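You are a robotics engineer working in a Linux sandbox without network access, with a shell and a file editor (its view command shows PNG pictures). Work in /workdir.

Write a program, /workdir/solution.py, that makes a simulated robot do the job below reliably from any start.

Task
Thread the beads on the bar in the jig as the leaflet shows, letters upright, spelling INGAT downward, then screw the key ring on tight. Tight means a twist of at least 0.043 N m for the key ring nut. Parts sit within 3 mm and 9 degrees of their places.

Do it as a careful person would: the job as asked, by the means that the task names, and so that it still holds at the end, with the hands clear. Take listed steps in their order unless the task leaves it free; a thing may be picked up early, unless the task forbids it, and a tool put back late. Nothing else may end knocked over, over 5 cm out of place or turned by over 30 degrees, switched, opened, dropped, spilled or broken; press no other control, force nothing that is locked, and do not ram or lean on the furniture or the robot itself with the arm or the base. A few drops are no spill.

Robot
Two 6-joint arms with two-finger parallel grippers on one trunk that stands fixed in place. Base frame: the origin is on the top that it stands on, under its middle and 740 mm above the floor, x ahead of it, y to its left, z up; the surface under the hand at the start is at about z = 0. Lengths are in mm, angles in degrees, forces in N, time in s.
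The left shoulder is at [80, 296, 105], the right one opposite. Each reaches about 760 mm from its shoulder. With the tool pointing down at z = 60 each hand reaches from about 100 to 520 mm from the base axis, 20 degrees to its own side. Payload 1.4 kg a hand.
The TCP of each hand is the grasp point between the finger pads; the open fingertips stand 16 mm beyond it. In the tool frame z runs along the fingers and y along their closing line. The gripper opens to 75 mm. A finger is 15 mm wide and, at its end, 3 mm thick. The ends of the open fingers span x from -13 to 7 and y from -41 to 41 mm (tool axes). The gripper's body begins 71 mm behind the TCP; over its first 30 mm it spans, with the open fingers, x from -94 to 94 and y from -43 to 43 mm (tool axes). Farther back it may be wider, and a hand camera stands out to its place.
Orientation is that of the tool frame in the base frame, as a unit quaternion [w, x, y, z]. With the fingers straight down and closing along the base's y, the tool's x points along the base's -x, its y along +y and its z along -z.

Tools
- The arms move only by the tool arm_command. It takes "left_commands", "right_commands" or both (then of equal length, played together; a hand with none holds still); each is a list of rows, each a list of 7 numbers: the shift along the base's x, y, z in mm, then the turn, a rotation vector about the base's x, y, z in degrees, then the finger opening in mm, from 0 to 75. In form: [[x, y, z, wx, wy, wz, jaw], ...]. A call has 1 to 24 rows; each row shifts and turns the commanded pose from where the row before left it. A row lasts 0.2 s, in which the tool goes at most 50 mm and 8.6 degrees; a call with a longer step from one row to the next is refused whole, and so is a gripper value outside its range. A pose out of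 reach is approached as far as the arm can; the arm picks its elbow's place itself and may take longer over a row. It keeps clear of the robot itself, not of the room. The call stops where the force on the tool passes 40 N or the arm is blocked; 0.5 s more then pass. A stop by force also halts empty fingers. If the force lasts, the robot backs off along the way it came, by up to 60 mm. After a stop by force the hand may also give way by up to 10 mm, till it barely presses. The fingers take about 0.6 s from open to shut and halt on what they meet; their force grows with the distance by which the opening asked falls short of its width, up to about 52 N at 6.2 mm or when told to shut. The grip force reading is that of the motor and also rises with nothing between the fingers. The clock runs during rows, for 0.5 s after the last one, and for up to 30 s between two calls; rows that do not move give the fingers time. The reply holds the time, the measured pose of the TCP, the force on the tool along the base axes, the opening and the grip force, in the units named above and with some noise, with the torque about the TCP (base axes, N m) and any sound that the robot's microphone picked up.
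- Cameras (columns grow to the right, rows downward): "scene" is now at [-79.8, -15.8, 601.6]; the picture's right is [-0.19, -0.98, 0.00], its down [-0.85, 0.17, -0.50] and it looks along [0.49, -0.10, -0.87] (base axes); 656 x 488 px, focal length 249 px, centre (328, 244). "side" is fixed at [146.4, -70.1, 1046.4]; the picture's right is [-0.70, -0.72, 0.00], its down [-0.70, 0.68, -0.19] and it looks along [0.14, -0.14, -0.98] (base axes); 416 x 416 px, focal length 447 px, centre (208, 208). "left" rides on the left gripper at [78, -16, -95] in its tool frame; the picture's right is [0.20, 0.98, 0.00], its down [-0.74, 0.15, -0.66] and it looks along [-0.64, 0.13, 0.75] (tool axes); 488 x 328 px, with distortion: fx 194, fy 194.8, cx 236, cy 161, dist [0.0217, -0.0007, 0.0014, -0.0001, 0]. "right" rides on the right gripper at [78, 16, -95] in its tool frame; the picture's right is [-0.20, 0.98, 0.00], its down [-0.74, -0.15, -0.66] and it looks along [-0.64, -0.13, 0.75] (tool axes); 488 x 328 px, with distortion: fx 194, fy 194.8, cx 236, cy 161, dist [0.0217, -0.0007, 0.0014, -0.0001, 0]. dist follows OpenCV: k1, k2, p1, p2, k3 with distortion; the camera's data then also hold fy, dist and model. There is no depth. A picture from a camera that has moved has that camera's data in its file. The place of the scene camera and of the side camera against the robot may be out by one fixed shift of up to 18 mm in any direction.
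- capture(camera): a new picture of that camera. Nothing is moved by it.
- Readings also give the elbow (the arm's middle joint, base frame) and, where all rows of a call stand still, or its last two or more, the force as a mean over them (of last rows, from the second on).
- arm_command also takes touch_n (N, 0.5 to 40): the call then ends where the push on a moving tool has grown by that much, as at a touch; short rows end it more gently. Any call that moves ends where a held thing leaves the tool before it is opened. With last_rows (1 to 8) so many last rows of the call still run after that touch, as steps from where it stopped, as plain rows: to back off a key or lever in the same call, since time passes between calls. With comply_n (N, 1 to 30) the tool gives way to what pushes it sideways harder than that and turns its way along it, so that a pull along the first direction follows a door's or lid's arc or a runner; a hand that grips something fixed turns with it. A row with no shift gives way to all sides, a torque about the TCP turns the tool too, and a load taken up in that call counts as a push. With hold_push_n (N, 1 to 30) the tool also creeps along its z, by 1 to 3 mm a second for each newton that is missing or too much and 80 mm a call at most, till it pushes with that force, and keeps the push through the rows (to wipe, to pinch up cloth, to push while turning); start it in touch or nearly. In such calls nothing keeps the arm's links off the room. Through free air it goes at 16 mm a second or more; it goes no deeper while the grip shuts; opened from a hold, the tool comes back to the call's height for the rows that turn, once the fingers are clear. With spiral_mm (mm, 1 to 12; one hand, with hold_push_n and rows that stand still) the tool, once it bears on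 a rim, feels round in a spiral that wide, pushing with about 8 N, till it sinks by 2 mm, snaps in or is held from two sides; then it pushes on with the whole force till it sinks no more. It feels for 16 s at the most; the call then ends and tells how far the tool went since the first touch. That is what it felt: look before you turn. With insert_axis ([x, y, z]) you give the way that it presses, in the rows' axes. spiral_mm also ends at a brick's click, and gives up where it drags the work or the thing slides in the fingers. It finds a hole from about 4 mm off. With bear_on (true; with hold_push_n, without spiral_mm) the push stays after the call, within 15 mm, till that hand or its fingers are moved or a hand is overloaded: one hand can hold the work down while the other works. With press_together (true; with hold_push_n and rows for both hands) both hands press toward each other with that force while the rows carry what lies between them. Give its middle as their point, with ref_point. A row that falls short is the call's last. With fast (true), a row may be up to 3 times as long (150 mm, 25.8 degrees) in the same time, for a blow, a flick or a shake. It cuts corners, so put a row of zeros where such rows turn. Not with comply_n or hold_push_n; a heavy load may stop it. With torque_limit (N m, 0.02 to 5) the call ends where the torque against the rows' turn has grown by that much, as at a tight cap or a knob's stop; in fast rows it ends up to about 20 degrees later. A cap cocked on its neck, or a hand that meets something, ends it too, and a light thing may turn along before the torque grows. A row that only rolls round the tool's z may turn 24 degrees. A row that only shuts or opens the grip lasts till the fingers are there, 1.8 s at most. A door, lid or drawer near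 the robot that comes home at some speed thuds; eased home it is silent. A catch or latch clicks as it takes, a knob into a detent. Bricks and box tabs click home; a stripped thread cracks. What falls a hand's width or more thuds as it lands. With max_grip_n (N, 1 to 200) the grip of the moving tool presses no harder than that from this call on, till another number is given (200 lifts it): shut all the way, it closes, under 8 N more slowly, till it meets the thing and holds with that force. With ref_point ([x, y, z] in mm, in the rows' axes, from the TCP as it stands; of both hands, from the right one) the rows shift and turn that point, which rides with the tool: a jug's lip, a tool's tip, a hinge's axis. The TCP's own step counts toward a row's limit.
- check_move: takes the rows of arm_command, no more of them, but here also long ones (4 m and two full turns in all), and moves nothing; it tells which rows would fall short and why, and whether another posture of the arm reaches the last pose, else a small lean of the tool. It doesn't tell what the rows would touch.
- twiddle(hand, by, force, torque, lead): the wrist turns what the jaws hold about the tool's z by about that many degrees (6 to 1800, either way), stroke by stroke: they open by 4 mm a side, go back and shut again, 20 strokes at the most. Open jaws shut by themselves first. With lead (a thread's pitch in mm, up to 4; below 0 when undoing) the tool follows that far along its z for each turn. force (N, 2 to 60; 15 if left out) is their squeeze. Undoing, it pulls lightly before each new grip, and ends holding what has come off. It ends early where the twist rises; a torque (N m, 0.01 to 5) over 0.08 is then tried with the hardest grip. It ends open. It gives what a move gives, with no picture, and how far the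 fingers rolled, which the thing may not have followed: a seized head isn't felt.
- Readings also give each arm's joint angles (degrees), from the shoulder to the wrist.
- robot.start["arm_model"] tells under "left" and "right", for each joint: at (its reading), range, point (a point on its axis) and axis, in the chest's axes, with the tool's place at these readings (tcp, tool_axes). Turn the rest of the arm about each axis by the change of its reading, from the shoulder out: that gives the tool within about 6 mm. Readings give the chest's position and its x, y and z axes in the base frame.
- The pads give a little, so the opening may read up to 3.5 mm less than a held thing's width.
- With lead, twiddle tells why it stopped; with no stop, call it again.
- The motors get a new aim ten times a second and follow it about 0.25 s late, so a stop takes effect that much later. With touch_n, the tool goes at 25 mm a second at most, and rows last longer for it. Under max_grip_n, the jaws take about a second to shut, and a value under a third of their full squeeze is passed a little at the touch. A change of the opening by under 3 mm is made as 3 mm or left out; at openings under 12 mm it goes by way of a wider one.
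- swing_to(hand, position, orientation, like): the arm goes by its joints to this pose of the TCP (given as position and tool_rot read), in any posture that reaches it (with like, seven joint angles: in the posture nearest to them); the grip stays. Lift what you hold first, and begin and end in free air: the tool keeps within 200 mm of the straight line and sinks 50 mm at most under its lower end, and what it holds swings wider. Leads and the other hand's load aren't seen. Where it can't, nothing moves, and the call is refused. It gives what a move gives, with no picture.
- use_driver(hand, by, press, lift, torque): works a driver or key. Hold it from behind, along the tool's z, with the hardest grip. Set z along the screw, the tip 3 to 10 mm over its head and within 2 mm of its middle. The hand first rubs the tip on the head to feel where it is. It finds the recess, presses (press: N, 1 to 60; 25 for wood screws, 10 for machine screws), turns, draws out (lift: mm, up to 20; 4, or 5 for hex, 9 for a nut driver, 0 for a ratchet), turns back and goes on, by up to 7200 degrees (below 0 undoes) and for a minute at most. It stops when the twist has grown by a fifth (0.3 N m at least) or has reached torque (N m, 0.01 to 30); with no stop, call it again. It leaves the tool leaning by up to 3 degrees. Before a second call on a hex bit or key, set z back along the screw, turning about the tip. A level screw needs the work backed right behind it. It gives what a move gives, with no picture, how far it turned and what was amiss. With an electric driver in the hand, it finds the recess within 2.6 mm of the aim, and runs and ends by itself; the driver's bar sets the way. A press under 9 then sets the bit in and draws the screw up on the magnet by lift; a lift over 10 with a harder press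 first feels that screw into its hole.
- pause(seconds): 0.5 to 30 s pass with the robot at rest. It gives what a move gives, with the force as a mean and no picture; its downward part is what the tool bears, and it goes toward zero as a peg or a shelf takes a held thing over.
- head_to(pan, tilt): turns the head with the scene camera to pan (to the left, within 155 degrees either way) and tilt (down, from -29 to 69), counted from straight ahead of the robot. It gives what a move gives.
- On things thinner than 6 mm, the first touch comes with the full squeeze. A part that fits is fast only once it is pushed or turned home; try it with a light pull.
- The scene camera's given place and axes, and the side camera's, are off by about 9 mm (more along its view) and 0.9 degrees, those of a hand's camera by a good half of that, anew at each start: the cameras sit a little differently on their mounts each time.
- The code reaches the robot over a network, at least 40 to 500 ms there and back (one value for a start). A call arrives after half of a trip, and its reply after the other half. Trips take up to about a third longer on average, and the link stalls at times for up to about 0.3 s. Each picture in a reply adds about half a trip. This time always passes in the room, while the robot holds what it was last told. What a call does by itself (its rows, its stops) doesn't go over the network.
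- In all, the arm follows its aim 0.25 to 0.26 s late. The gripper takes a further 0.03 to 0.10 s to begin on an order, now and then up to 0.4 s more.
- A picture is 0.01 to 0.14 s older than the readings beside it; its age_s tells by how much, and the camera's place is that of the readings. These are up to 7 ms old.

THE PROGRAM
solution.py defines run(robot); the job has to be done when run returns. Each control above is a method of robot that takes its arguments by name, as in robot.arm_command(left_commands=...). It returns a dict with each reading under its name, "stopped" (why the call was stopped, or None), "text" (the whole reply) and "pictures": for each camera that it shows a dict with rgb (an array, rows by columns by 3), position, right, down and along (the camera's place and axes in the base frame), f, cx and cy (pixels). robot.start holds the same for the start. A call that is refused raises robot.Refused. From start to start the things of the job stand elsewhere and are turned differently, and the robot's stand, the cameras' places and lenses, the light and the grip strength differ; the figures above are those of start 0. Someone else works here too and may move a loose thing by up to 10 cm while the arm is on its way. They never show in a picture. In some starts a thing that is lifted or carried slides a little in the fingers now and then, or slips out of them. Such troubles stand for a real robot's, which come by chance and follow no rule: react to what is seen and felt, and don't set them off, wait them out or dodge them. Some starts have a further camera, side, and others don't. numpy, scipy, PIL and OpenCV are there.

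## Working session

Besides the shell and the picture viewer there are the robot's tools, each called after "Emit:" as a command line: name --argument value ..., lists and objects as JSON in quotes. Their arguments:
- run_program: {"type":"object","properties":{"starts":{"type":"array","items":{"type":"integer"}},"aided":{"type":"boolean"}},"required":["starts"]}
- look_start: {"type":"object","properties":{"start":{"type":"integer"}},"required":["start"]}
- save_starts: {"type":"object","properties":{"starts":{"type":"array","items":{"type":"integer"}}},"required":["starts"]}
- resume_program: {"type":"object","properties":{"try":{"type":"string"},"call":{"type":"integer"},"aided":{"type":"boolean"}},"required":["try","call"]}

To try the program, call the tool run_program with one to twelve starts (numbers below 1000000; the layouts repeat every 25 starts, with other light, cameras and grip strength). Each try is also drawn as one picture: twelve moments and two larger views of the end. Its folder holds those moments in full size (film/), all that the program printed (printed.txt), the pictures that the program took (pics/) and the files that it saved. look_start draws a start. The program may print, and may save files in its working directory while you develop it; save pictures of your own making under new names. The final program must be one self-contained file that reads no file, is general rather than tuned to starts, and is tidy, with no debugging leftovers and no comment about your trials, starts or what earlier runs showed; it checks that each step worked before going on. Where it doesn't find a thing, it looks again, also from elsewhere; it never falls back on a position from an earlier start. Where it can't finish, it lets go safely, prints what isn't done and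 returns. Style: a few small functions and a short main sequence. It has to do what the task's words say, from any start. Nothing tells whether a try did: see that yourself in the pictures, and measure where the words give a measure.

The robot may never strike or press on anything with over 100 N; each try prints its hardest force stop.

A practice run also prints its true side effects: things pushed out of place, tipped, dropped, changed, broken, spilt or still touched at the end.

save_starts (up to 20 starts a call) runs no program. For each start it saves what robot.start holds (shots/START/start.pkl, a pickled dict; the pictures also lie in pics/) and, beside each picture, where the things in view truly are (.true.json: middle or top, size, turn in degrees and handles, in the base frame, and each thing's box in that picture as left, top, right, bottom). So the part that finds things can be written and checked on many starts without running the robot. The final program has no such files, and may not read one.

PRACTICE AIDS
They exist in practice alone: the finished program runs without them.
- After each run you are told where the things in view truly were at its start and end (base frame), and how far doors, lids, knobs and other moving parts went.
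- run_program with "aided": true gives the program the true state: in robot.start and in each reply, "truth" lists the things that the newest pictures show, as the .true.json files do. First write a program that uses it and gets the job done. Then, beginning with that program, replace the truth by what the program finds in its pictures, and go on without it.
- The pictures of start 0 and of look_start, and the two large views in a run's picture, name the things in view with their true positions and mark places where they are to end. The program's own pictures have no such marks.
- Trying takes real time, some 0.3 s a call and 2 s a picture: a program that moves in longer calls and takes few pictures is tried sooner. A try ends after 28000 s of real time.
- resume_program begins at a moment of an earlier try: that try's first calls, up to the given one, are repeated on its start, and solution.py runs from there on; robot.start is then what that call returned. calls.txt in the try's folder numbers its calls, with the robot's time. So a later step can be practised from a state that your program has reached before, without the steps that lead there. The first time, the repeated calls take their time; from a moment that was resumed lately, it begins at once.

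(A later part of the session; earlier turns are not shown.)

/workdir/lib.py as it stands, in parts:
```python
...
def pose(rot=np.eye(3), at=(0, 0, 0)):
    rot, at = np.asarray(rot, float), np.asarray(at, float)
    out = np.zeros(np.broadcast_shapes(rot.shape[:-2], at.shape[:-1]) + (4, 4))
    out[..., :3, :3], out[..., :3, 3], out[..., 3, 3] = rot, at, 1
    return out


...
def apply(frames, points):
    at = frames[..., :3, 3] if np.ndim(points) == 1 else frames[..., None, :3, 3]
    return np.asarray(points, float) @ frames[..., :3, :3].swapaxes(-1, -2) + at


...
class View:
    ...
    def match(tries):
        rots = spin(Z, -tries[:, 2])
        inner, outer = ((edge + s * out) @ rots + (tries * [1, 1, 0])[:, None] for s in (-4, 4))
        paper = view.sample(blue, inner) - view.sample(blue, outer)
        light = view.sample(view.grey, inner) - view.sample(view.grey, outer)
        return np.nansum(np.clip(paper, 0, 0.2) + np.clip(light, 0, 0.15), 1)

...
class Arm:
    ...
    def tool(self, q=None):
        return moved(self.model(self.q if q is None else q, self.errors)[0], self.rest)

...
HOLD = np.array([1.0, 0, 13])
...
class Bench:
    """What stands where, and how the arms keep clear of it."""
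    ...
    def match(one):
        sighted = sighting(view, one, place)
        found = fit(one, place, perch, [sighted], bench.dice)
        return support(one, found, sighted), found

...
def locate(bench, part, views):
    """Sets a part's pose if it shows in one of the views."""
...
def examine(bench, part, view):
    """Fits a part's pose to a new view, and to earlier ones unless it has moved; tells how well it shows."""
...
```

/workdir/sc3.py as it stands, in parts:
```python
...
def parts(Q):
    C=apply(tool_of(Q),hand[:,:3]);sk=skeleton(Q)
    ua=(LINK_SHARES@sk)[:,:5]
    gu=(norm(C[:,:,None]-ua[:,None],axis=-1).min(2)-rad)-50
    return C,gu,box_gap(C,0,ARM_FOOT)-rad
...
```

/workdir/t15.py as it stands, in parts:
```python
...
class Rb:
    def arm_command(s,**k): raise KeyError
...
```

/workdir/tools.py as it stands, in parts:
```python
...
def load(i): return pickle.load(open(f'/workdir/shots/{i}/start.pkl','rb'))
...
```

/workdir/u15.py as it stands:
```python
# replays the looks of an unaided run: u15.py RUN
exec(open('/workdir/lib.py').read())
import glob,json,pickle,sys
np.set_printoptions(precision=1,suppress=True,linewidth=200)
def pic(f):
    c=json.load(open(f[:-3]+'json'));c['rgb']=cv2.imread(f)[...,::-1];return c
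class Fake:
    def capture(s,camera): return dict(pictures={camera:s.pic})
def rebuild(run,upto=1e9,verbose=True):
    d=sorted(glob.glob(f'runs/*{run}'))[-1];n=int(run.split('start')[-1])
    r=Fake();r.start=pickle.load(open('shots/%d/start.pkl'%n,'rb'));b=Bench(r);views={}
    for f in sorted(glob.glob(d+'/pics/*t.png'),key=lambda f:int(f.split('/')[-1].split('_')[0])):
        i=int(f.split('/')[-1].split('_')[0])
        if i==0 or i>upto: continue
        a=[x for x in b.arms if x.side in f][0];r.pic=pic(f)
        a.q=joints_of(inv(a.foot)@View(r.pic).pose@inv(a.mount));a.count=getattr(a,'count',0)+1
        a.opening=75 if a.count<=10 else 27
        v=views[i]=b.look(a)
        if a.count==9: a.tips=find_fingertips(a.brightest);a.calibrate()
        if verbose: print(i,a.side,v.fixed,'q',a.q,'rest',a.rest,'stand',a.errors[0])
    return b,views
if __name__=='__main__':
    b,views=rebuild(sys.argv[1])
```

```bash
cd /workdir && cp lib.py solution.py; ls runs/058_start409; python3 - <<'E'
L=[l.split() for l in open('/workdir/runs/058_start409/calls.txt')]
o='';t=0
for l in L:
    d=float(l[1])-t;t=float(l[1]);n=int(l[0])
    if n>470: break
    o+=(f' [{n}]' if l[3]=='capture' else ' %.1f'%d)
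print(o)
E
sed -n 1,60p dev/harness.py
```

```text
calls.txt
film
film.png
pics
printed.txt
solution.py
 5.0 3.4 4.5 [4] 3.1 [6] 3.4 [8] 4.6 [10] 3.7 [12] 3.6 [14] 4.7 [16] 3.1 [18] 3.6 [20] [21] 11.9 [23] 5.1 [25] 6.1 [27] 3.5 [29] 3.0 2.0 [32] 2.7 5.5 0.9 [36] 1.9 [38] 1.7 1.6 1.8 1.8 1.2 2.5 4.3 [46] 4.2 2.8 [49] 2.2 1.6 1.6 2.9 2.2 1.2 1.8 [57] 1.2 1.6 2.8 5.5 2.1 [63] 5.9 0.8 [66] 5.2 [68] 4.2 [70] 3.8 1.8 [73] 2.7 5.5 0.8 [77] 1.9 [79] 1.9 1.6 1.6 1.7 1.6 1.7 1.6 1.7 1.6 1.7 1.6 1.2 2.4 5.2 [94] 5.8 1.8 [97] 6.1 1.4 [100] 4.6 [102] 4.0 [104] 3.8 1.6 2.0 [108] 2.4 1.2 2.2 5.5 1.4 [114] 6.5 0.8 [117] 4.9 [119] 7.4 1.4 [122] 4.4 [124] 4.2 1.6 2.0 [128] 2.7 5.7 5.4 1.6 [133] 2.5 [135] 2.0 1.0 2.6 5.5 3.3 [141] 6.0 0.8 [144] 7.0 [146] 4.3 [148] 4.0 1.8 [151] 2.7 5.6 1.2 [155] 1.8 [157] 1.7 1.6 1.6 1.7 1.6 1.6 1.6 1.7 1.2 2.6 4.5 [169] 5.8 0.8 [172] 6.2 3.1 [175] 7.3 1.8 [178] 4.2 [180] 4.0 2.0 [183] 2.7 5.4 1.5 [187] 1.9 [189] 1.9 1.6 1.6 1.7 1.6 1.2 2.4 3.9 [198] 5.8 [200] 5.8 [202] 6.1 [204] 4.4 [206] 4.2 1.6 1.6 1.6 1.6 2.3 [213] 2.7 5.4 1.5 [217] 1.9 [219] 1.9 1.6 1.6 1.7 1.2 2.4 3.4 [227] 5.8 3.0 [230] 6.1 0.8 [233] 7.0 2.1 [236] 4.4 [238] 4.2 1.6 1.7 1.8 [243] 2.7 3.7 1.2 2.3 3.5 [249] 6.9 2.6 [252] 6.5 1.2 [255] 5.5 [257] 4.7 [259] 4.3 1.8 [262] 2.7 5.1 [265] 1.9 [267] 1.9 1.7 1.6 1.6 1.6 1.6 1.6 1.2 2.5 4.2 [278] 5.7 [280] 6.0 0.8 [283] 6.5 0.8 [286] 3.6 [288] 4.9 1.6 2.0 [292] 2.8 5.2 [295] 2.0 [297] 1.7 1.6 1.8 1.7 1.2 2.4 4.3 [305] 5.6 1.3 [308] 7.6 4.2 [311] 6.8 1.2 [314] 7.2 0.8 [317] 8.4 [319] 3.5 5.3 [322] 3.2 5.7 1.2 [326] 4.6 [328] 3.7 1.8 1.7 1.6 1.6 2.0 1.8 2.0 1.8 2.1 2.0 2.0 1.0 2.2 5.5 1.2 [345] 6.8 [347] 7.2 [349] 6.3 [351] 10.0 2.1 [354] 7.7 [356] 8.7 1.6 1.8 2.1 1.8 2.0 2.0 2.0 2.1 2.0 2.2 2.1 1.0 2.4 5.5 3.4 [373] 6.8 0.8 [376] 9.0 0.8 [379] 6.5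 [381] 7.0 2.0 1.6 2.1 2.0 1.6 2.0 2.0 1.7 1.6 1.6 1.7 2.5 [395] 3.0 5.5 1.8 [399] 2.9 [401] 1.7 1.6 1.7 1.2 2.8 5.5 1.0 [409] 8.0 2.2 [412] 5.3 [414] 9.3 1.8 [417] 6.9 [419] 7.4 2.0 1.6 1.6 1.7 1.6 1.6 2.0 2.0 1.9 2.0 2.0 1.0 2.4 5.5 4.4 [436] 6.8 [438] 9.6 0.8 [441] 7.7 [443] 7.4 1.8 1.6 1.6 1.8 1.6 1.7 1.6 1.6 1.6 1.6 1.6 1.1 2.4 5.5 2.6 [460] 6.0 [462] 7.0 [464] 6.9 [466] 7.1 1.6 1.8 1.9
import pickle, time, traceback
np.set_printoptions(precision=2,suppress=True,linewidth=170)
class Log:
    def __init__(s,robot): s.r=robot; s.start=robot.start; s.Refused=robot.Refused; s.log=[('start',{},robot.start)]; s.notes=[]; s.truth={}; s.see(robot.start)
    def see(s,r):
        for t in r.get('truth') or []: s.truth[t['name']]=t
    def __getattr__(s,n):
        def f(**k):
            r=getattr(s.r,n)(**k); s.log.append((n,k,r)); s.see(r); return r
        return f
    def note(s,*a): s.notes.append((len(s.log)-1,)+a)
    def save(s):
        for i,(n,k,r) in enumerate(s.log):
            if i and r.get('pictures'):
                r['pictures']={c:{a:b for a,b in p.items() if a!='rgb'} for c,p in r['pictures'].items()}
        pickle.dump((s.log,s.notes),open('log.pkl','wb'))
job=run
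def run(robot):
    r=Log(robot)
    try: main(r)
    except Exception as e: print(repr(e),[(f.name,f.lineno) for f in traceback.extract_tb(e.__traceback__) if f.name!='g'][-5:])
    finally: r.save()
def tcp_pose(heading,tilt,at,side=0): return pose(spin(Z,heading)@spin(Y,-tilt)@spin(X,side)@DOWN,at)
def true_pose(robot,name):
    b=robot.truth['bead board'];B=pose(spin(Z,b['yaw']),[*b['centre'][:2],0]);t=robot.truth[name]
    return inv(B)@pose(spin(Z,t['yaw']),t['centre'])
def say(a,tag):
    r=a.reply;s=a.side
    print(tag,'tcp',a.tool()[:3,3],'jaw',r[s+'_opening'],r[s+'_gripper_force'],'F',r[s+'_ft_force'],'T',r[s+'_torque'],r['stopped'],[l for l in r['text'].split('\n') if not l.split(':')[0] in r and l.strip()][:3])
def outward(a,at):
    o=np.asarray(at)[:2]-a.stand[:2,3];return np.degrees(np.arctan2(o[1],o[0]))
def calib(b,a):
    h=outward(a,BAR);R=spin(Z,h);bar=np.r_[BAR,0]
    for dh,tilt,side,o,s,z in [(0,28,0,-20,0,205),(35,30,0,-10,0,195),(-35,30,0,-10,30,195),(0,20,15,-60,-50,175),(0,20,-15,-70,50,175),(0,40,0,-70,0,210)]:
        b.travel(a,a.joints(tcp_pose(h+dh,tilt,bar+R@[o,s,z],side)));a.look()
    a.tips=find_fingertips(a.brightest);a.calibrate();a.look()
_look=Arm.look
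def _noted(self,*a,**k):
    v=_look(self,*a,**k);self.robot.note('look',self.side,v.pose,self.tool(),self.opening,v.fixed);return v
Arm.look=_noted
def checkpoint(robot,b,tag):
    b.robot=None
    for a in b.arms: a.robot=None
    st=dict(b.__dict__,arms=[dict(a.__dict__,eye=dict(a.eye.__dict__,rgb=None,grey=None,hidden=None),brightest=a.brightest.astype(np.float16),reply={k:v for k,v in a.reply.items() if k!='pictures'}) for a in b.arms],parts=[p.__dict__ for p in b.parts],truth=robot.truth)
    for k in list(st):
        if k in('views',): st[k]=[]
    pickle.dump(st,open(f'ck_{tag}.pkl','wb'));print('ck',tag,len(robot.log)-1,end=' ')
    b.robot=robot
    for a in b.arms: a.robot=robot
def restore(robot,blob):
    import base64,zlib
    st=pickle.loads(zlib.decompress(base64.b64decode(blob)))
    def make(c,d): o=c.__new__(c);o.__dict__.update(d);return o
    robot.truth.update(st.pop('truth'))
    b=make(Bench,st);b.robot=robot;b.parts=[make(Part,p) for p in b.parts];b.arms=[make(Arm,a) for a in b.arms]
    for a in b.arms: a.robot=robot;a.eye=make(View,a.eye);a.brightest=a.brightest.astype(np.float32)
    return b
```

```bash
cd /workdir && export OMP_NUM_THREADS=1 && cat > u22.py <<'E'
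from u15 import *
import u15
run='058_start409'
tools={}
_l=Bench.look
def look(self,arm):
    v=_l(self,arm);v.tool=arm.tool();v.q=arm.q;v.rest=arm.rest;return v
Bench.look=look
b,views=rebuild(run,800,False);b.threaded=7;nut=b.parts[7]
for i,v in views.items():
    if i<355 or i>700: continue
    if nut.pose is None or not examine(b,nut,v):
        if not locate(b,nut,[v]): print(i,'-',v.q);continue
    T=v.tool;rel=(inv(T@pose(at=HOLD))@nut.pose)[:3,3]
    print(i,'F' if v.fixed else 'u','q',v.q,'rest %.1f'%norm(v.rest[:3]),'nut',nut.pose[:3,3],'hold-nut',apply(T,HOLD)-nut.pose[:3,3],'y %.1f'%rel[1],'roll %.1f'%np.degrees(np.arcsin(T[2,1])),'yaw %.0f'%np.degrees(np.arcsin(T[:3,1]@nut.pose[:3,2])))
E
python3 u22.py
```

```text
357 u q [-17.6  29.   62.   68.4  -3.3 -65.9] rest 4.3 nut [ 283.6 -104.5   14.4] hold-nut [ -6.4  -1.1 124. ] y 23.4 roll -13.8 yaw 60
360 u q [-24.2  56.   31.7  74.9   6.6  40.8] rest 4.3 nut [281.6 -99.6  14.8] hold-nut [55.7  5.2 48.4] y -28.8 roll 3.0 yaw 59
363 F q [-17.7  38.6  63.7  59.1  -6.5 -48. ] rest 1.2 nut [296.6 -86.    8. ] hold-nut [-4.3  8.  50.3] y -1.8 roll -5.2 yaw 51
365 F q [-18.8  45.   49.6  71.9   1.7 -15. ] rest 3.0 nut [296.4 -85.1   8. ] hold-nut [-15.3 -12.1  63.3] y 3.8 roll -3.6 yaw 12
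368 F q [-17.3  34.4  70.2  57.6  17.9  43.8] rest 1.4 nut [296.  -85.4   8. ] hold-nut [-17.2  -8.9  52.8] y 17.3 roll -3.1 yaw -46
373 F q [-20.6  13.6 104.9  18.5  -3.1 -10.6] rest 1.3 nut [296.4 -85.2   8. ] hold-nut [-18.6  -9.8  58.4] y 1.2 roll -3.0 yaw 7
375 F q [-20.4  15.7 109.4  12.2  -3.4 -10.8] rest 1.5 nut [296.2 -85.4   8. ] hold-nut [-19.2  -8.2  27.8] y -2.4 roll -2.7 yaw 9
393 F q [-25.7  39.7  60.   65.   -1.9  33.3] rest 2.7 nut [296.3 -85.3   8. ] hold-nut [-12.7 -18.1  59.8] y 13.5 roll 6.8 yaw -41
395 F q [-11.   48.1  48.   72.6   7.1 -39. ] rest 3.0 nut [296.3 -85.3   8. ] hold-nut [-17.8  18.3  52.2] y -14.2 roll -9.3 yaw 44
397 F q [-17.4  41.8  60.5  54.    8.    1.6] rest 1.6 nut [296.3 -85.2   8. ] hold-nut [16.3  7.9 43.5] y 3.7 roll -6.8 yaw -5
399 F q [-26.   50.   42.   76.9   2.2  59.8] rest 4.0 nut [296.1 -85.3   8. ] hold-nut [ 12.1 -12.   58.1] y -3.7 roll 4.2 yaw -69
402 F q [-19.4  18.1 103.8  11.3   0.6  -4.2] rest 0.6 nut [296.2 -85.6   8. ] hold-nut [ 6.3  6.  46.3] y -0.8 roll -2.2 yaw 1
405 F q [-20.   19.7 109.1   4.6   0.2  -3.6] rest 0.8 nut [296.5 -85.4   8. ] hold-nut [ 4.   1.1 15.4] y 1.1 roll -1.2 yaw 0
423 u q [-31.3  48.9  49.4  66.7 -13.7  30.8] rest 0.8 nut [296.3 -85.3   8. ] hold-nut [ 22.8 -19.   45.1] y -2.4 roll 16.6 yaw -41
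426 F q [-11.9  35.5  70.9  50.1   7.5 -38.9] rest 0.9 nut [296.2 -85.3   8. ] hold-nut [-2.3 17.1 50.4] y 6.2 roll -16.8 yaw 40
429 F q [-19.2  17.5 104.5  11.2   3.   -1.1] rest 0.8 nut [296.4 -85.4   8. ] hold-nut [ 5.4  1.1 47.1] y 2.7 roll -1.9 yaw -3
431 F q [-19.2  20.1 108.6   5.3   3.4  -0.6] rest 0.7 nut [296.5 -85.3   8. ] hold-nut [ 3.6 -0.4 13.4] y 2.1 roll -1.7 yaw -4
446 - [-18.9  21.3 109.8   3.1   4.3   0.2]
450 - [-28.6  19.3 107.6  62.  -36.3  69.9]
452 - [-28.7  22.1 112.   54.3 -36.4  69.4]
460 F q [ -2.   -8.6 118.   41.2   8.1  35.9] rest 0.6 nut [112.1 -82.5  14.8] hold-nut [-17.2   9.4  75.3] y -21.8 roll 8.4 yaw -64
464 F q [ -6.7  26.1  83.6  70.8 -15.6 -50. ] rest 1.4 nut [111.  -81.6  14.8] hold-nut [15.7 19.  46.7] y 2.5 roll 14.3 yaw -33
466 F q [-10.1  23.5  87.9  61.8  -8.1  -4.1] rest 0.8 nut [111.  -81.8  14.8] hold-nut [27.4 13.7 43.2] y -0.0 roll 7.6 yaw -80
469 u q [ -26.4   15.6  105.    68.2  -52.  -109.7] rest 0.8 nut [110.8 -81.8  14.8] hold-nut [ 4.8  3.7 52.5] y 6.3 roll -0.3 yaw -1
471 u q [ -26.3   18.   109.7   61.2  -52.4 -109.4] rest 0.8 nut [110.8 -81.9  14.8] hold-nut [ 4.1  4.8 20.8] y 6.0 roll -0.2 yaw -3
489 F q [-13.3  16.8  96.4  56.6  -2.1  28.4] rest 0.5 nut [110.9 -82.2  14.8] hold-nut [27.6 -1.5 44.1] y -0.9 roll 4.0 yaw -59
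491 F q [ -6.   26.   84.   69.6 -15.1 -48.4] rest 2.1 nut [110.8 -82.1  14.8] hold-nut [14.4 25.2 45.1] y 1.8 roll 13.4 yaw -35
494 u q [ -24.3   13.6  105.    66.4  -47.2 -106.2] rest 2.1 nut [110.8 -81.9  14.8] hold-nut [ 5.1  3.1 52.8] y 6.6 roll -0.7 yaw -1
496 u q [ -23.9   15.9  109.8   59.4  -46.8 -105.2] rest 2.1 nut [110.8 -81.7  14.8] hold-nut [ 3.1  3.2 19.3] y 4.2 roll 0.3 yaw -1
514 F q [-8.4 20.7 85.2 69.7  5.2 36.1] rest 1.2 nut [111.  -81.9  14.8] hold-nut [18.2  6.3 70.2] y -0.7 roll -4.9 yaw -57
516 F q [ -2.3  14.3  99.   54.   -6.2 -37.2] rest 0.6 nut [110.9 -82.   14.8] hold-nut [11.  20.9 44.4] y 6.3 roll 0.3 yaw -43
518 F q [ -1.1   9.7 103.2  60.1  -7.2 -80.4] rest 1.0 nut [110.9 -81.9  14.8] hold-nut [ 3.4  2.4 51. ] y 4.5 roll -0.3 yaw 1
520 F q [ -1.2  11.  109.2  52.6  -7.1 -80.1] rest 1.5 nut [110.9 -81.8  14.8] hold-nut [ 2.7  1.8 18.3] y 3.4 roll -0.5 yaw 1
538 F q [-3.2 36.6 69.4 82.  15.7 41.1] rest 0.7 nut [110.9 -81.8  14.8] hold-nut [30.1 14.3 47.5] y 3.2 roll -20.5 yaw -53
541 F q [ -5.4  22.2  88.1  66.6 -12.4 -47.4] rest 1.0 nut [110.9 -82.   14.8] hold-nut [14.5 16.6 48. ] y 4.8 roll 9.7 yaw -36
544 F q [  4.5  19.   93.2  77.1  29.9 108.7] rest 0.7 nut [111.  -81.9  14.8] hold-nut [ 5.   3.2 53.4] y -2.9 roll -3.2 yaw -0
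546 F q [  4.3  20.4  98.8  70.3  29.9 108.3] rest 1.0 nut [110.9 -82.   14.8] hold-nut [ 5.5  0.3 22.1] y -3.5 roll -3.6 yaw 1
563 F q [-0.7 33.8 71.4 82.2 18.9 50.4] rest 0.7 nut [111.  -81.9  14.8] hold-nut [22.9 19.9 56.7] y -0.5 roll -21.3 yaw -46
566 F q [  4.6   3.7 112.6  41.3   1.7 -40. ] rest 1.8 nut [111.  -81.8  14.8] hold-nut [-2.4 27.  44.7] y 5.2 roll -12.0 yaw -34
569 F q [-18.2  12.5 101.1  64.4  -7.6  83.8] rest 1.0 nut [110.9 -81.8  14.8] hold-nut [ 9.   0.6 56.1] y -5.5 roll -2.7 yaw 0
571 F q [-17.8  14.  107.2  57.4  -7.7  83.6] rest 1.2 nut [111.  -82.2  14.8] hold-nut [ 4.3  1.  23. ] y -2.9 roll -3.1 yaw 0
588 F q [-8.2 22.7 86.2 66.8  6.9 37.7] rest 1.6 nut [111.1 -82.4  14.8] hold-nut [26.9  9.6 53.7] y -5.1 roll -6.1 yaw -55
590 F q [ -5.8  29.6  77.6  75.9 -13.8 -49.5] rest 1.7 nut [110.9 -81.9  14.8] hold-nut [17.6 23.2 52.8] y 1.9 roll 15.0 yaw -33
592 F q [ 11.2  17.8  98.6  65.2  14.8 -68. ] rest 2.3 nut [110.9 -81.8  14.8] hold-nut [ 1.8  6.  51.5] y 5.0 roll -0.2 yaw 2
594 F q [ 11.2  19.7 103.4  58.6  15.5 -67.8] rest 2.2 nut [110.9 -81.8  14.8] hold-nut [ 3.1  4.4 21.1] y 5.1 roll -0.3 yaw 2
612 F q [-9.1 15.9 97.7 58.   9.3 45.9] rest 0.8 nut [111.1 -81.9  14.8] hold-nut [24.6 -5.3 39.9] y 2.6 roll -4.1 yaw -46
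614 F q [ -3.6  20.4  89.7  64.8 -10.1 -43.3] rest 1.6 nut [110.8 -82.   14.8] hold-nut [ 8.1 21.3 51.1] y -1.1 roll 7.4 yaw -39
617 F q [ -5.   -0.3 114.   52.   14.8  95.9] rest 1.3 nut [110.8 -81.8  14.8] hold-nut [ 4.5  1.3 52.6] y -14.4 roll 11.0 yaw -1
619 F q [ -5.6  -0.4 120.7  43.7  13.5  95.5] rest 0.7 nut [111.  -82.   14.8] hold-nut [ 4.8  1.1 26.5] y -10.2 roll 12.4 yaw -0
637 F q [-13.9  18.6  94.1  57.1  -6.6  17.6] rest 0.8 nut [111.  -82.2  14.8] hold-nut [30.8  3.1 44.7] y -2.6 roll 7.6 yaw -69
640 F q [  8.8   3.1 113.6  41.2  10.4 -36.9] rest 0.8 nut [111.1 -82.1  14.8] hold-nut [-3.6 22.8 48.7] y 10.2 roll -18.1 yaw -34
642 F q [-13.3  -5.4 120.8  43.  -28.8 -91.2] rest 0.7 nut [111.  -81.9  14.8] hold-nut [ 5.1  4.3 56.1] y 21.7 roll -15.8 yaw -1
644 u q [-12.7  -3.1 126.4  36.4 -28.  -91.2] rest 0.7 nut [111.3 -81.7  14.8] hold-nut [ 1.1  2.  21.3] y 7.3 roll -14.6 yaw -0
662 F q [-5.5 29.6 78.5 74.2 11.9 41.7] rest 1.3 nut [111.4 -82.   14.8] hold-nut [26.8 11.9 47.2] y -1.8 roll -13.9 yaw -52
664 F q [  0.4  18.6  92.2  62.4  -2.9 -39.8] rest 1.2 nut [111.  -81.9  14.8] hold-nut [ 5.6 21.5 51.7] y 2.2 roll 1.0 yaw -38
666 F q [ -1.7  10.2 103.2  59.9  -8.  -79.4] rest 0.6 nut [111.  -81.8  14.8] hold-nut [ 4.1  2.1 47.8] y 4.5 roll 0.1 yaw -0
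668 F q [ -1.4  11.  108.8  53.   -7.7 -79.3] rest 1.3 nut [110.9 -81.7  14.8] hold-nut [ 2.6  2.4 19.5] y 3.6 roll -0.3 yaw -0
684 F q [-14.9   8.7 106.3  48.7  -2.8  33.2] rest 1.0 nut [111.  -82.   14.8] hold-nut [22.3 -8.6 44. ] y 0.6 roll 8.2 yaw -53
687 F q [  7.3  10.5 105.2  48.7   9.5 -32. ] rest 1.6 nut [111.1 -82.   14.8] hold-nut [-0.5 24.4 44.2] y 6.3 roll -13.7 yaw -39
690 F q [-17.8  11.7 101.4  64.8  -7.1  84.5] rest 1.1 nut [110.9 -82.1  14.8] hold-nut [ 6.3  0.1 58.8] y -2.8 roll -2.6 yaw 1
692 F q [-17.8  15.  107.2  57.3  -7.7  84.2] rest 1.1 nut [110.9 -82.2  14.8] hold-nut [ 3.8  0.9 17. ] y -2.5 roll -4.2 yaw 1
```

```bash
cd /workdir && cat > solution.py <<'E'
def run(robot):
    print(robot.start["stopped"])
    print(robot.start["text"])
    for rows in ([[0,0,0,0,0,0,30]]*5, [[0,0,10,0,0,0,30]]*3+[[0,0,0,0,0,0,30]]*3, [[0,0,-10,0,0,0,30]]*3+[[0,0,0,0,0,0,30]]*3):
        r = robot.arm_command(right_commands=rows)
        print(r["stopped"], r["right_position"], r["right_joint angles"], [l for l in r["text"].split("\n") if l.split(":")[0] not in r])
E
grep -l "out of reach" runs/*/printed.txt | head; python3 - <<'E'
import pickle,glob,collections,re
c=collections.Counter();ex={}
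for f in sorted(glob.glob('/workdir/runs/*/log.pkl')):
    try: log,_=pickle.load(open(f,'rb'))
    except Exception as e: continue
    for i,(n,k,r) in enumerate(log):
        if n!='arm_command': continue
        for l in r.get('text','').split('\n'):
            if l.strip() and l.split(':')[0] not in r:
                key=re.sub(r'[-\d.]+','#',l)[:230];c[key]+=1;ex[key]=(f.split('/')[-2],i,r['stopped'] is not None)
for k,v in c.most_common(30): print(v,ex[k],k)
E
```

```text
runs/004_start1/printed.txt
runs/005_start2/printed.txt
runs/005_start7/printed.txt
runs/005_start9/printed.txt
runs/019_start10/printed.txt
runs/020_start100/printed.txt
runs/027_start101/printed.txt
runs/028_start104/printed.txt
runs/032_start100/printed.txt
```

Emit:
resume_program --try "058_start409" --call 320

```text
start 409: the program ran to its end; ended at 716 s after 3 calls; force stops 0; side effects: none; picture: runs/061_start409/film.png
truly, at the start (base frame, mm): red flower bead middle [418.0, -329.0, 15.0], turned -136.0 degrees; purple letter bead middle [259.0, -88.0, 15.0], turned -99.0 degrees; blue letter bead middle [383.0, -397.0, 7.0], turned -149.0 degrees; green letter bead middle [447.0, -109.0, 15.0], turned 63.0 degrees; yellow letter bead middle [215.0, -62.0, 15.0], turned -151.0 degrees; pink letter bead middle [338.0, -153.0, 15.0], turned 118.0 degrees; white round bead middle [232.0, -191.0, 15.0], turned -103.0 degrees; key ring nut middle [504.0, -457.0, 9.0], turned -110.0 degrees; charm bar middle [354.0, -205.0, 76.0], turned -45.0 degrees; teal letter bead middle [513.0, -272.0, 15.0], turned -55.0 degrees; bead board middle [368.0, -191.0, 15.0], turned -45.0 degrees; orange letter bead middle [336.0, -88.0, 15.0], turned -48.0 degrees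; bead charm leaflet middle [591.0, -29.0, 133.0], turned -43.0 degrees
truly, at the end (base frame, mm): red flower bead middle [354.0, -205.0, 42.0], turned -161.0 degrees; purple letter bead middle [353.0, -205.0, 56.0], turned -132.0 degrees; blue letter bead middle [353.0, -205.0, 70.0], turned -40.0 degrees; green letter bead middle [354.0, -206.0, 84.0], turned 138.0 degrees; yellow letter bead middle [353.0, -205.0, 98.0], turned -132.0 degrees; pink letter bead middle [354.0, -205.0, 112.0], turned -132.0 degrees; white round bead middle [353.0, -206.0, 126.0], turned -104.0 degrees; key ring nut middle [504.0, -457.0, 9.0], turned -110.0 degrees; teal letter bead middle [513.0, -272.0, 15.0], turned -55.0 degrees; charm bar middle [353.0, -205.0, 76.0], turned -45.0 degrees; bead board middle [368.0, -191.0, 15.0], turned -45.0 degrees; orange letter bead middle [336.0, -88.0, 15.0], turned -48.0 degrees; bead charm leaflet middle [591.0, -29.0, 133.0], turned -43.0 degrees
None
clock: 710.4
left_position: [225.9, 298.8, 182.4]
left_tool_rot: [0.132, 0.001, 0.991, 0.003]
left_ft_force: [0.5, 0.6, 0.4]
left_torque: [0.02, -0.02, -0.02]
left_opening: 75.1
left_gripper_force: 0.1
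left_joint angles: [0.7, -25.3, 0.0, 110.1, 80.1, 90.5, 0.5]
left_elbow: [-32.8, 300.9, 344.0]
right_position: [500.5, -470.8, 86.1]
right_tool_rot: [0.104, 0.038, 0.993, -0.048]
right_ft_force: [-2.4, 1.0, -1.0]
right_torque: [0.01, -0.03, 0.0]
right_opening: 27.3
right_gripper_force: 0.1
right_joint angles: [-19.2, 46.4, 0.0, 47.8, 72.9, 91.7, -15.1]
right_elbow: [258.8, -368.8, 286.8]
right joints allow a turn about the tool's z of: [130.0, -100.0]
chest position: [0.0, 0.0, 104.9]
chest axes: [[1.0, 0.0, 0.0], [0.0, 1.0, 0.0], [0.0, 0.0, 1.0]]
head pan, tilt: [-7.4, 61.1]
stops so far: 1
None [500.9, -470.8, 86.4] [-19.2, 46.5, 0.0, 47.5, 73.0, 91.7, -15.1] []
None [523.9, -478.3, 128.6] [-19.1, 48.4, 0.0, 34.9, 76.5, 91.7, -15.1] []
None [500.3, -470.4, 75.6] [-19.2, 47.8, 0.0, 47.5, 73.0, 91.7, -15.1] []
```

```bash
cd /workdir && sed -n 308,330p runs/058_start409/calls.txt | tr '\n' ';'; cat > solution.py <<'E'
def run(robot):
    seen = set(l.split(":")[0] for l in robot.start["text"].split("\n"))
    print(robot.start["right_position"], robot.start["right_joint angles"])
    for row in [[0,0,5]]*8+[[0,0,-5]]*8+[[-10,0,0]]*4+[[0,0,10]]*4:
        r = robot.arm_command(right_commands=[row+[0,0,0,30]]+[[0,0,0,0,0,0,30]]*2)
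        q = r["right_joint angles"]
        print(row, r["stopped"], r["right_position"], q[1], q[3], q[4], round(q[1]+q[3]+q[4],1), r["right_ft_force"], [l for l in r["text"].split("\n") if l.split(":")[0] not in seen])
E
python3 - <<'E'
import pickle,glob,collections,re
c=collections.Counter();ex={}
for f in sorted(glob.glob('/workdir/runs/*/log.pkl')):
    try: log,_=pickle.load(open(f,'rb'))
    except Exception as e: continue
    for i,(n,k,r) in enumerate(log):
        if n!='arm_command': continue
        for l in r.get('text','').split('\n'):
            key=re.sub(r'[-\d.]+','#',l)[:200]
            if re.match(r'(left|right)[_ ](pos|tool|ft|torq|open|grip|joint|elb)|chest|clock|head|stops',key): continue
            c[key]+=1;ex[key]=(f.split('/')[-2],i,r['stopped'] is not None)
for k,v in c.most_common(30): print(v,ex[k],k)
E
```

```text
308 670.3 s capture;309 677.9 s arm_command;310 682.1 s arm_command;311 682.2 s capture;312 689.0 s arm_command;313 690.2 s arm_command;314 690.3 s capture;315 697.5 s arm_command;316 698.3 s arm_command;317 698.4 s capture;318 706.8 s arm_command;319 706.9 s capture;320 710.4 s arm_command;321 715.7 s arm_command;322 715.8 s capture;323 719.0 s arm_command;324 724.7 s arm_command;325 725.9 s arm_command;326 726.0 s capture;327 730.6 s arm_command;328 730.7 s capture;329 734.4 s arm_command;330 736.2 s arm_command;5202 ('060_start409', 398, False) left_mean force: [#, #, #]
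5202 ('060_start409', 398, False) right_mean force: [#, #, #]
287 ('050_start237', 577, False) the right forearm leant on something, up to # N
107 ('060_start409', 394, True) stopped in row # (right hand): the torque grew by the amount asked; the commanded pose is now the measured one
95 ('040_start129', 554, False) right hand out of reach, approached as far as the arm can: row # (row #: the arm would meet the robot's body; short by # mm and # degrees)
77 ('060_start409', 47, False) heard: thud
67 ('038_start116', 402, False) left hand out of reach, approached as far as the arm can: row # (row #: the arm would meet the other arm; short by # mm and # degrees)
53 ('054_start316', 478, True) stopped in row # (left hand): the torque grew by the amount asked; the commanded pose is now the measured one
40 ('019_start10', 712, False) right hand out of reach, approached as far as the arm can: row # (row #: joint #, # at its end (# is at the shoulder); short by # mm and # degrees)
25 ('040_start129', 519, False) left hand out of reach, approached as far as the arm can: row # (row #: the arm would meet the robot's body; short by # mm and # degrees)
25 ('047_start170', 134, True) stopped in row # (right hand): the held thing left the tool; the commanded pose is now the measured one
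20 ('047_start153', 95, True) stopped in row # (left hand): the held thing left the tool; the commanded pose is now the measured one
18 ('038_start117', 378, False) right hand out of reach, approached as far as the arm can: row # (row #: the arm would meet the other arm; short by # mm and # degrees)
5 ('031_start100', 2, True) the left forearm leant on something, up to # N
4 ('019_start10', 652, False) right hand out of reach, approached as far as the arm can: row # (row #: joint # at its end (# is at the shoulder); short by # mm and # degrees)
2 ('050_start237', 1, True) stopped in row # (right hand): the arm was blocked; the commanded pose is now the measured one
1 ('011_start10', 75, True) hardest press of base, trunk or arm so far: # N
1 ('011_start10', 75, True) stopped in row # (right hand): the arm was blocked (forearm on something outside); the commanded pose is now the measured one
1 ('019_start10', 646, False) right hand out of reach, approached as far as the arm can: row # (row #: the arm can't take that pose from this posture; short by # mm and # degrees)
1 ('020_start115', 358, False) heard: thud, thud
1 ('031_start100', 2, True) stopped in row # (left hand): the arm was blocked; the commanded pose is now the measured one
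1 ('032_start100', 433, True) stopped in row # (right hand): the force on the tool passed its limit at # N (the readings are from after the stop); the commanded pose is now the measured one
1 ('032_start100', 434, True) stopped in row # (right hand): the arm was blocked (hand on something outside); the commanded pose is now the measured one
1 ('051_start201', 1, False) left hand out of reach, approached as far as the arm can: row # (row #: joint # at its end (# is at the shoulder); short by # mm and # degrees)
```

Emit:
resume_program --try "058_start409" --call 320

```text
start 409: the program ran to its end; ended at 740 s after 24 calls; force stops 0; side effects: none; picture: runs/062_start409/film.png
truly, at the start (base frame, mm): red flower bead middle [418.0, -329.0, 15.0], turned -136.0 degrees; purple letter bead middle [259.0, -88.0, 15.0], turned -99.0 degrees; blue letter bead middle [383.0, -397.0, 7.0], turned -149.0 degrees; green letter bead middle [447.0, -109.0, 15.0], turned 63.0 degrees; yellow letter bead middle [215.0, -62.0, 15.0], turned -151.0 degrees; pink letter bead middle [338.0, -153.0, 15.0], turned 118.0 degrees; white round bead middle [232.0, -191.0, 15.0], turned -103.0 degrees; key ring nut middle [504.0, -457.0, 9.0], turned -110.0 degrees; charm bar middle [354.0, -205.0, 76.0], turned -45.0 degrees; teal letter bead middle [513.0, -272.0, 15.0], turned -55.0 degrees; bead board middle [368.0, -191.0, 15.0], turned -45.0 degrees; orange letter bead middle [336.0, -88.0, 15.0], turned -48.0 degrees; bead charm leaflet middle [591.0, -29.0, 133.0], turned -43.0 degrees
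truly, at the end (base frame, mm): red flower bead middle [354.0, -205.0, 42.0], turned -161.0 degrees; purple letter bead middle [353.0, -205.0, 56.0], turned -132.0 degrees; blue letter bead middle [353.0, -205.0, 70.0], turned -40.0 degrees; green letter bead middle [354.0, -206.0, 84.0], turned 138.0 degrees; yellow letter bead middle [353.0, -205.0, 98.0], turned -132.0 degrees; pink letter bead middle [354.0, -205.0, 112.0], turned -132.0 degrees; white round bead middle [353.0, -206.0, 126.0], turned -104.0 degrees; key ring nut middle [504.0, -457.0, 9.0], turned -110.0 degrees; teal letter bead middle [513.0, -272.0, 15.0], turned -55.0 degrees; bead board middle [368.0, -191.0, 15.0], turned -45.0 degrees; orange letter bead middle [336.0, -88.0, 15.0], turned -48.0 degrees; bead charm leaflet middle [591.0, -29.0, 133.0], turned -43.0 degrees
 29.7 75.0 157.9 [3.8, -0.6, -0.7] ['left_mean force: [0.3, -0.09, 0.43]', 'right_mean force: [2.08, -1.18, -0.17]']
[0, 0, -5] None [527.0, -479.4, 105.9] 51.8 33.6 76.7 162.1 [3.3, -0.9, -0.7] ['left_mean force: [-0.21, -0.09, 0.01]', 'right_mean force: [3.36, -1.32, 0.16]']
[0, 0, -5] None [517.1, -476.1, 98.0] 51.3 36.2 77.5 165.0 [3.9, -1.2, 0.4] ['left_mean force: [0.18, -0.06, 0.01]', 'right_mean force: [3.81, -1.39, 0.77]']
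[0, 0, -5] None [508.1, -472.8, 91.5] 50.7 38.7 77.9 167.3 [3.6, -1.9, 1.4] ['left_mean force: [0.16, -0.33, 0.35]', 'right_mean force: [4.2, -1.1, 0.81]']
[0, 0, -5] None [501.5, -470.5, 87.0] 49.8 41.4 77.6 168.8 [5.0, -0.8, 0.4] ['left_mean force: [0.19, -0.02, -0.16]', 'right_mean force: [4.41, -1.63, 0.85]']
[0, 0, -5] None [501.5, -470.6, 82.8] 49.3 43.2 76.2 168.7 [5.2, -1.4, 0.3] ['left_mean force: [0.07, -0.07, 0.05]', 'right_mean force: [4.11, -1.75, 1.17]']
[0, 0, -5] None [501.3, -470.6, 77.3] 48.9 45.3 74.6 168.8 [4.2, -1.3, 1.5] ['left_mean force: [-0.04, 0.22, 0.31]', 'right_mean force: [4.64, -2.06, 1.07]']
[0, 0, -5] None [501.1, -470.4, 73.0] 48.4 47.0 73.2 168.6 [3.8, -0.6, 0.5] ['left_mean force: [0.15, -0.03, -0.07]', 'right_mean force: [4.18, -1.48, 0.9]']
[-10, 0, 0] None [492.9, -469.4, 75.1] 45.2 52.3 70.9 168.4 [4.1, -1.1, 0.3] ['left_mean force: [-0.02, 0.5, -0.03]', 'right_mean force: [3.73, -1.51, 0.65]']
[-10, 0, 0] None [484.2, -467.5, 75.8] 42.2 57.4 68.8 168.4 [3.5, -1.3, 1.3] ['left_mean force: [0.3, -0.07, -0.08]', 'right_mean force: [3.82, -1.13, 0.72]']
[-10, 0, 0] None [475.2, -465.3, 76.2] 39.3 62.0 67.0 168.3 [3.0, -0.2, 0.6] ['left_mean force: [0.32, 0.15, -0.24]', 'right_mean force: [3.72, -0.92, 0.63]']
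[-10, 0, 0] None [464.3, -466.5, 76.3] 36.6 66.6 65.1 168.3 [3.5, -1.1, 1.0] ['left_mean force: [-0.02, -0.04, -0.07]', 'right_mean force: [3.36, -0.64, 0.68]']
[0, 0, 10] None [462.9, -466.3, 78.5] 36.4 66.2 65.9 168.5 [-0.3, 0.4, -1.2] ['left_mean force: [0.2, -0.27, -0.21]', 'right_mean force: [0.01, 0.32, -1.29]']
[0, 0, 10] None [463.7, -466.3, 92.6] 36.3 63.3 68.3 167.9 [0.3, 0.2, -0.8] ['left_mean force: [-0.06, -0.16, 0.24]', 'right_mean force: [-0.26, 0.38, -1.09]']
[0, 0, 10] None [464.1, -466.5, 106.8] 36.1 60.4 70.9 167.4 [-1.0, 0.3, -0.6] ['left_mean force: [0.08, 0.04, 0.1]', 'right_mean force: [-0.68, 0.85, -1.03]']
[0, 0, 10] None [464.1, -466.6, 122.7] 35.9 57.2 73.6 166.7 [-2.8, 1.4, -0.9] ['left_mean force: [0.28, 0.2, 0.23]', 'right_mean force: [-1.68, 0.69, -1.12]']
```

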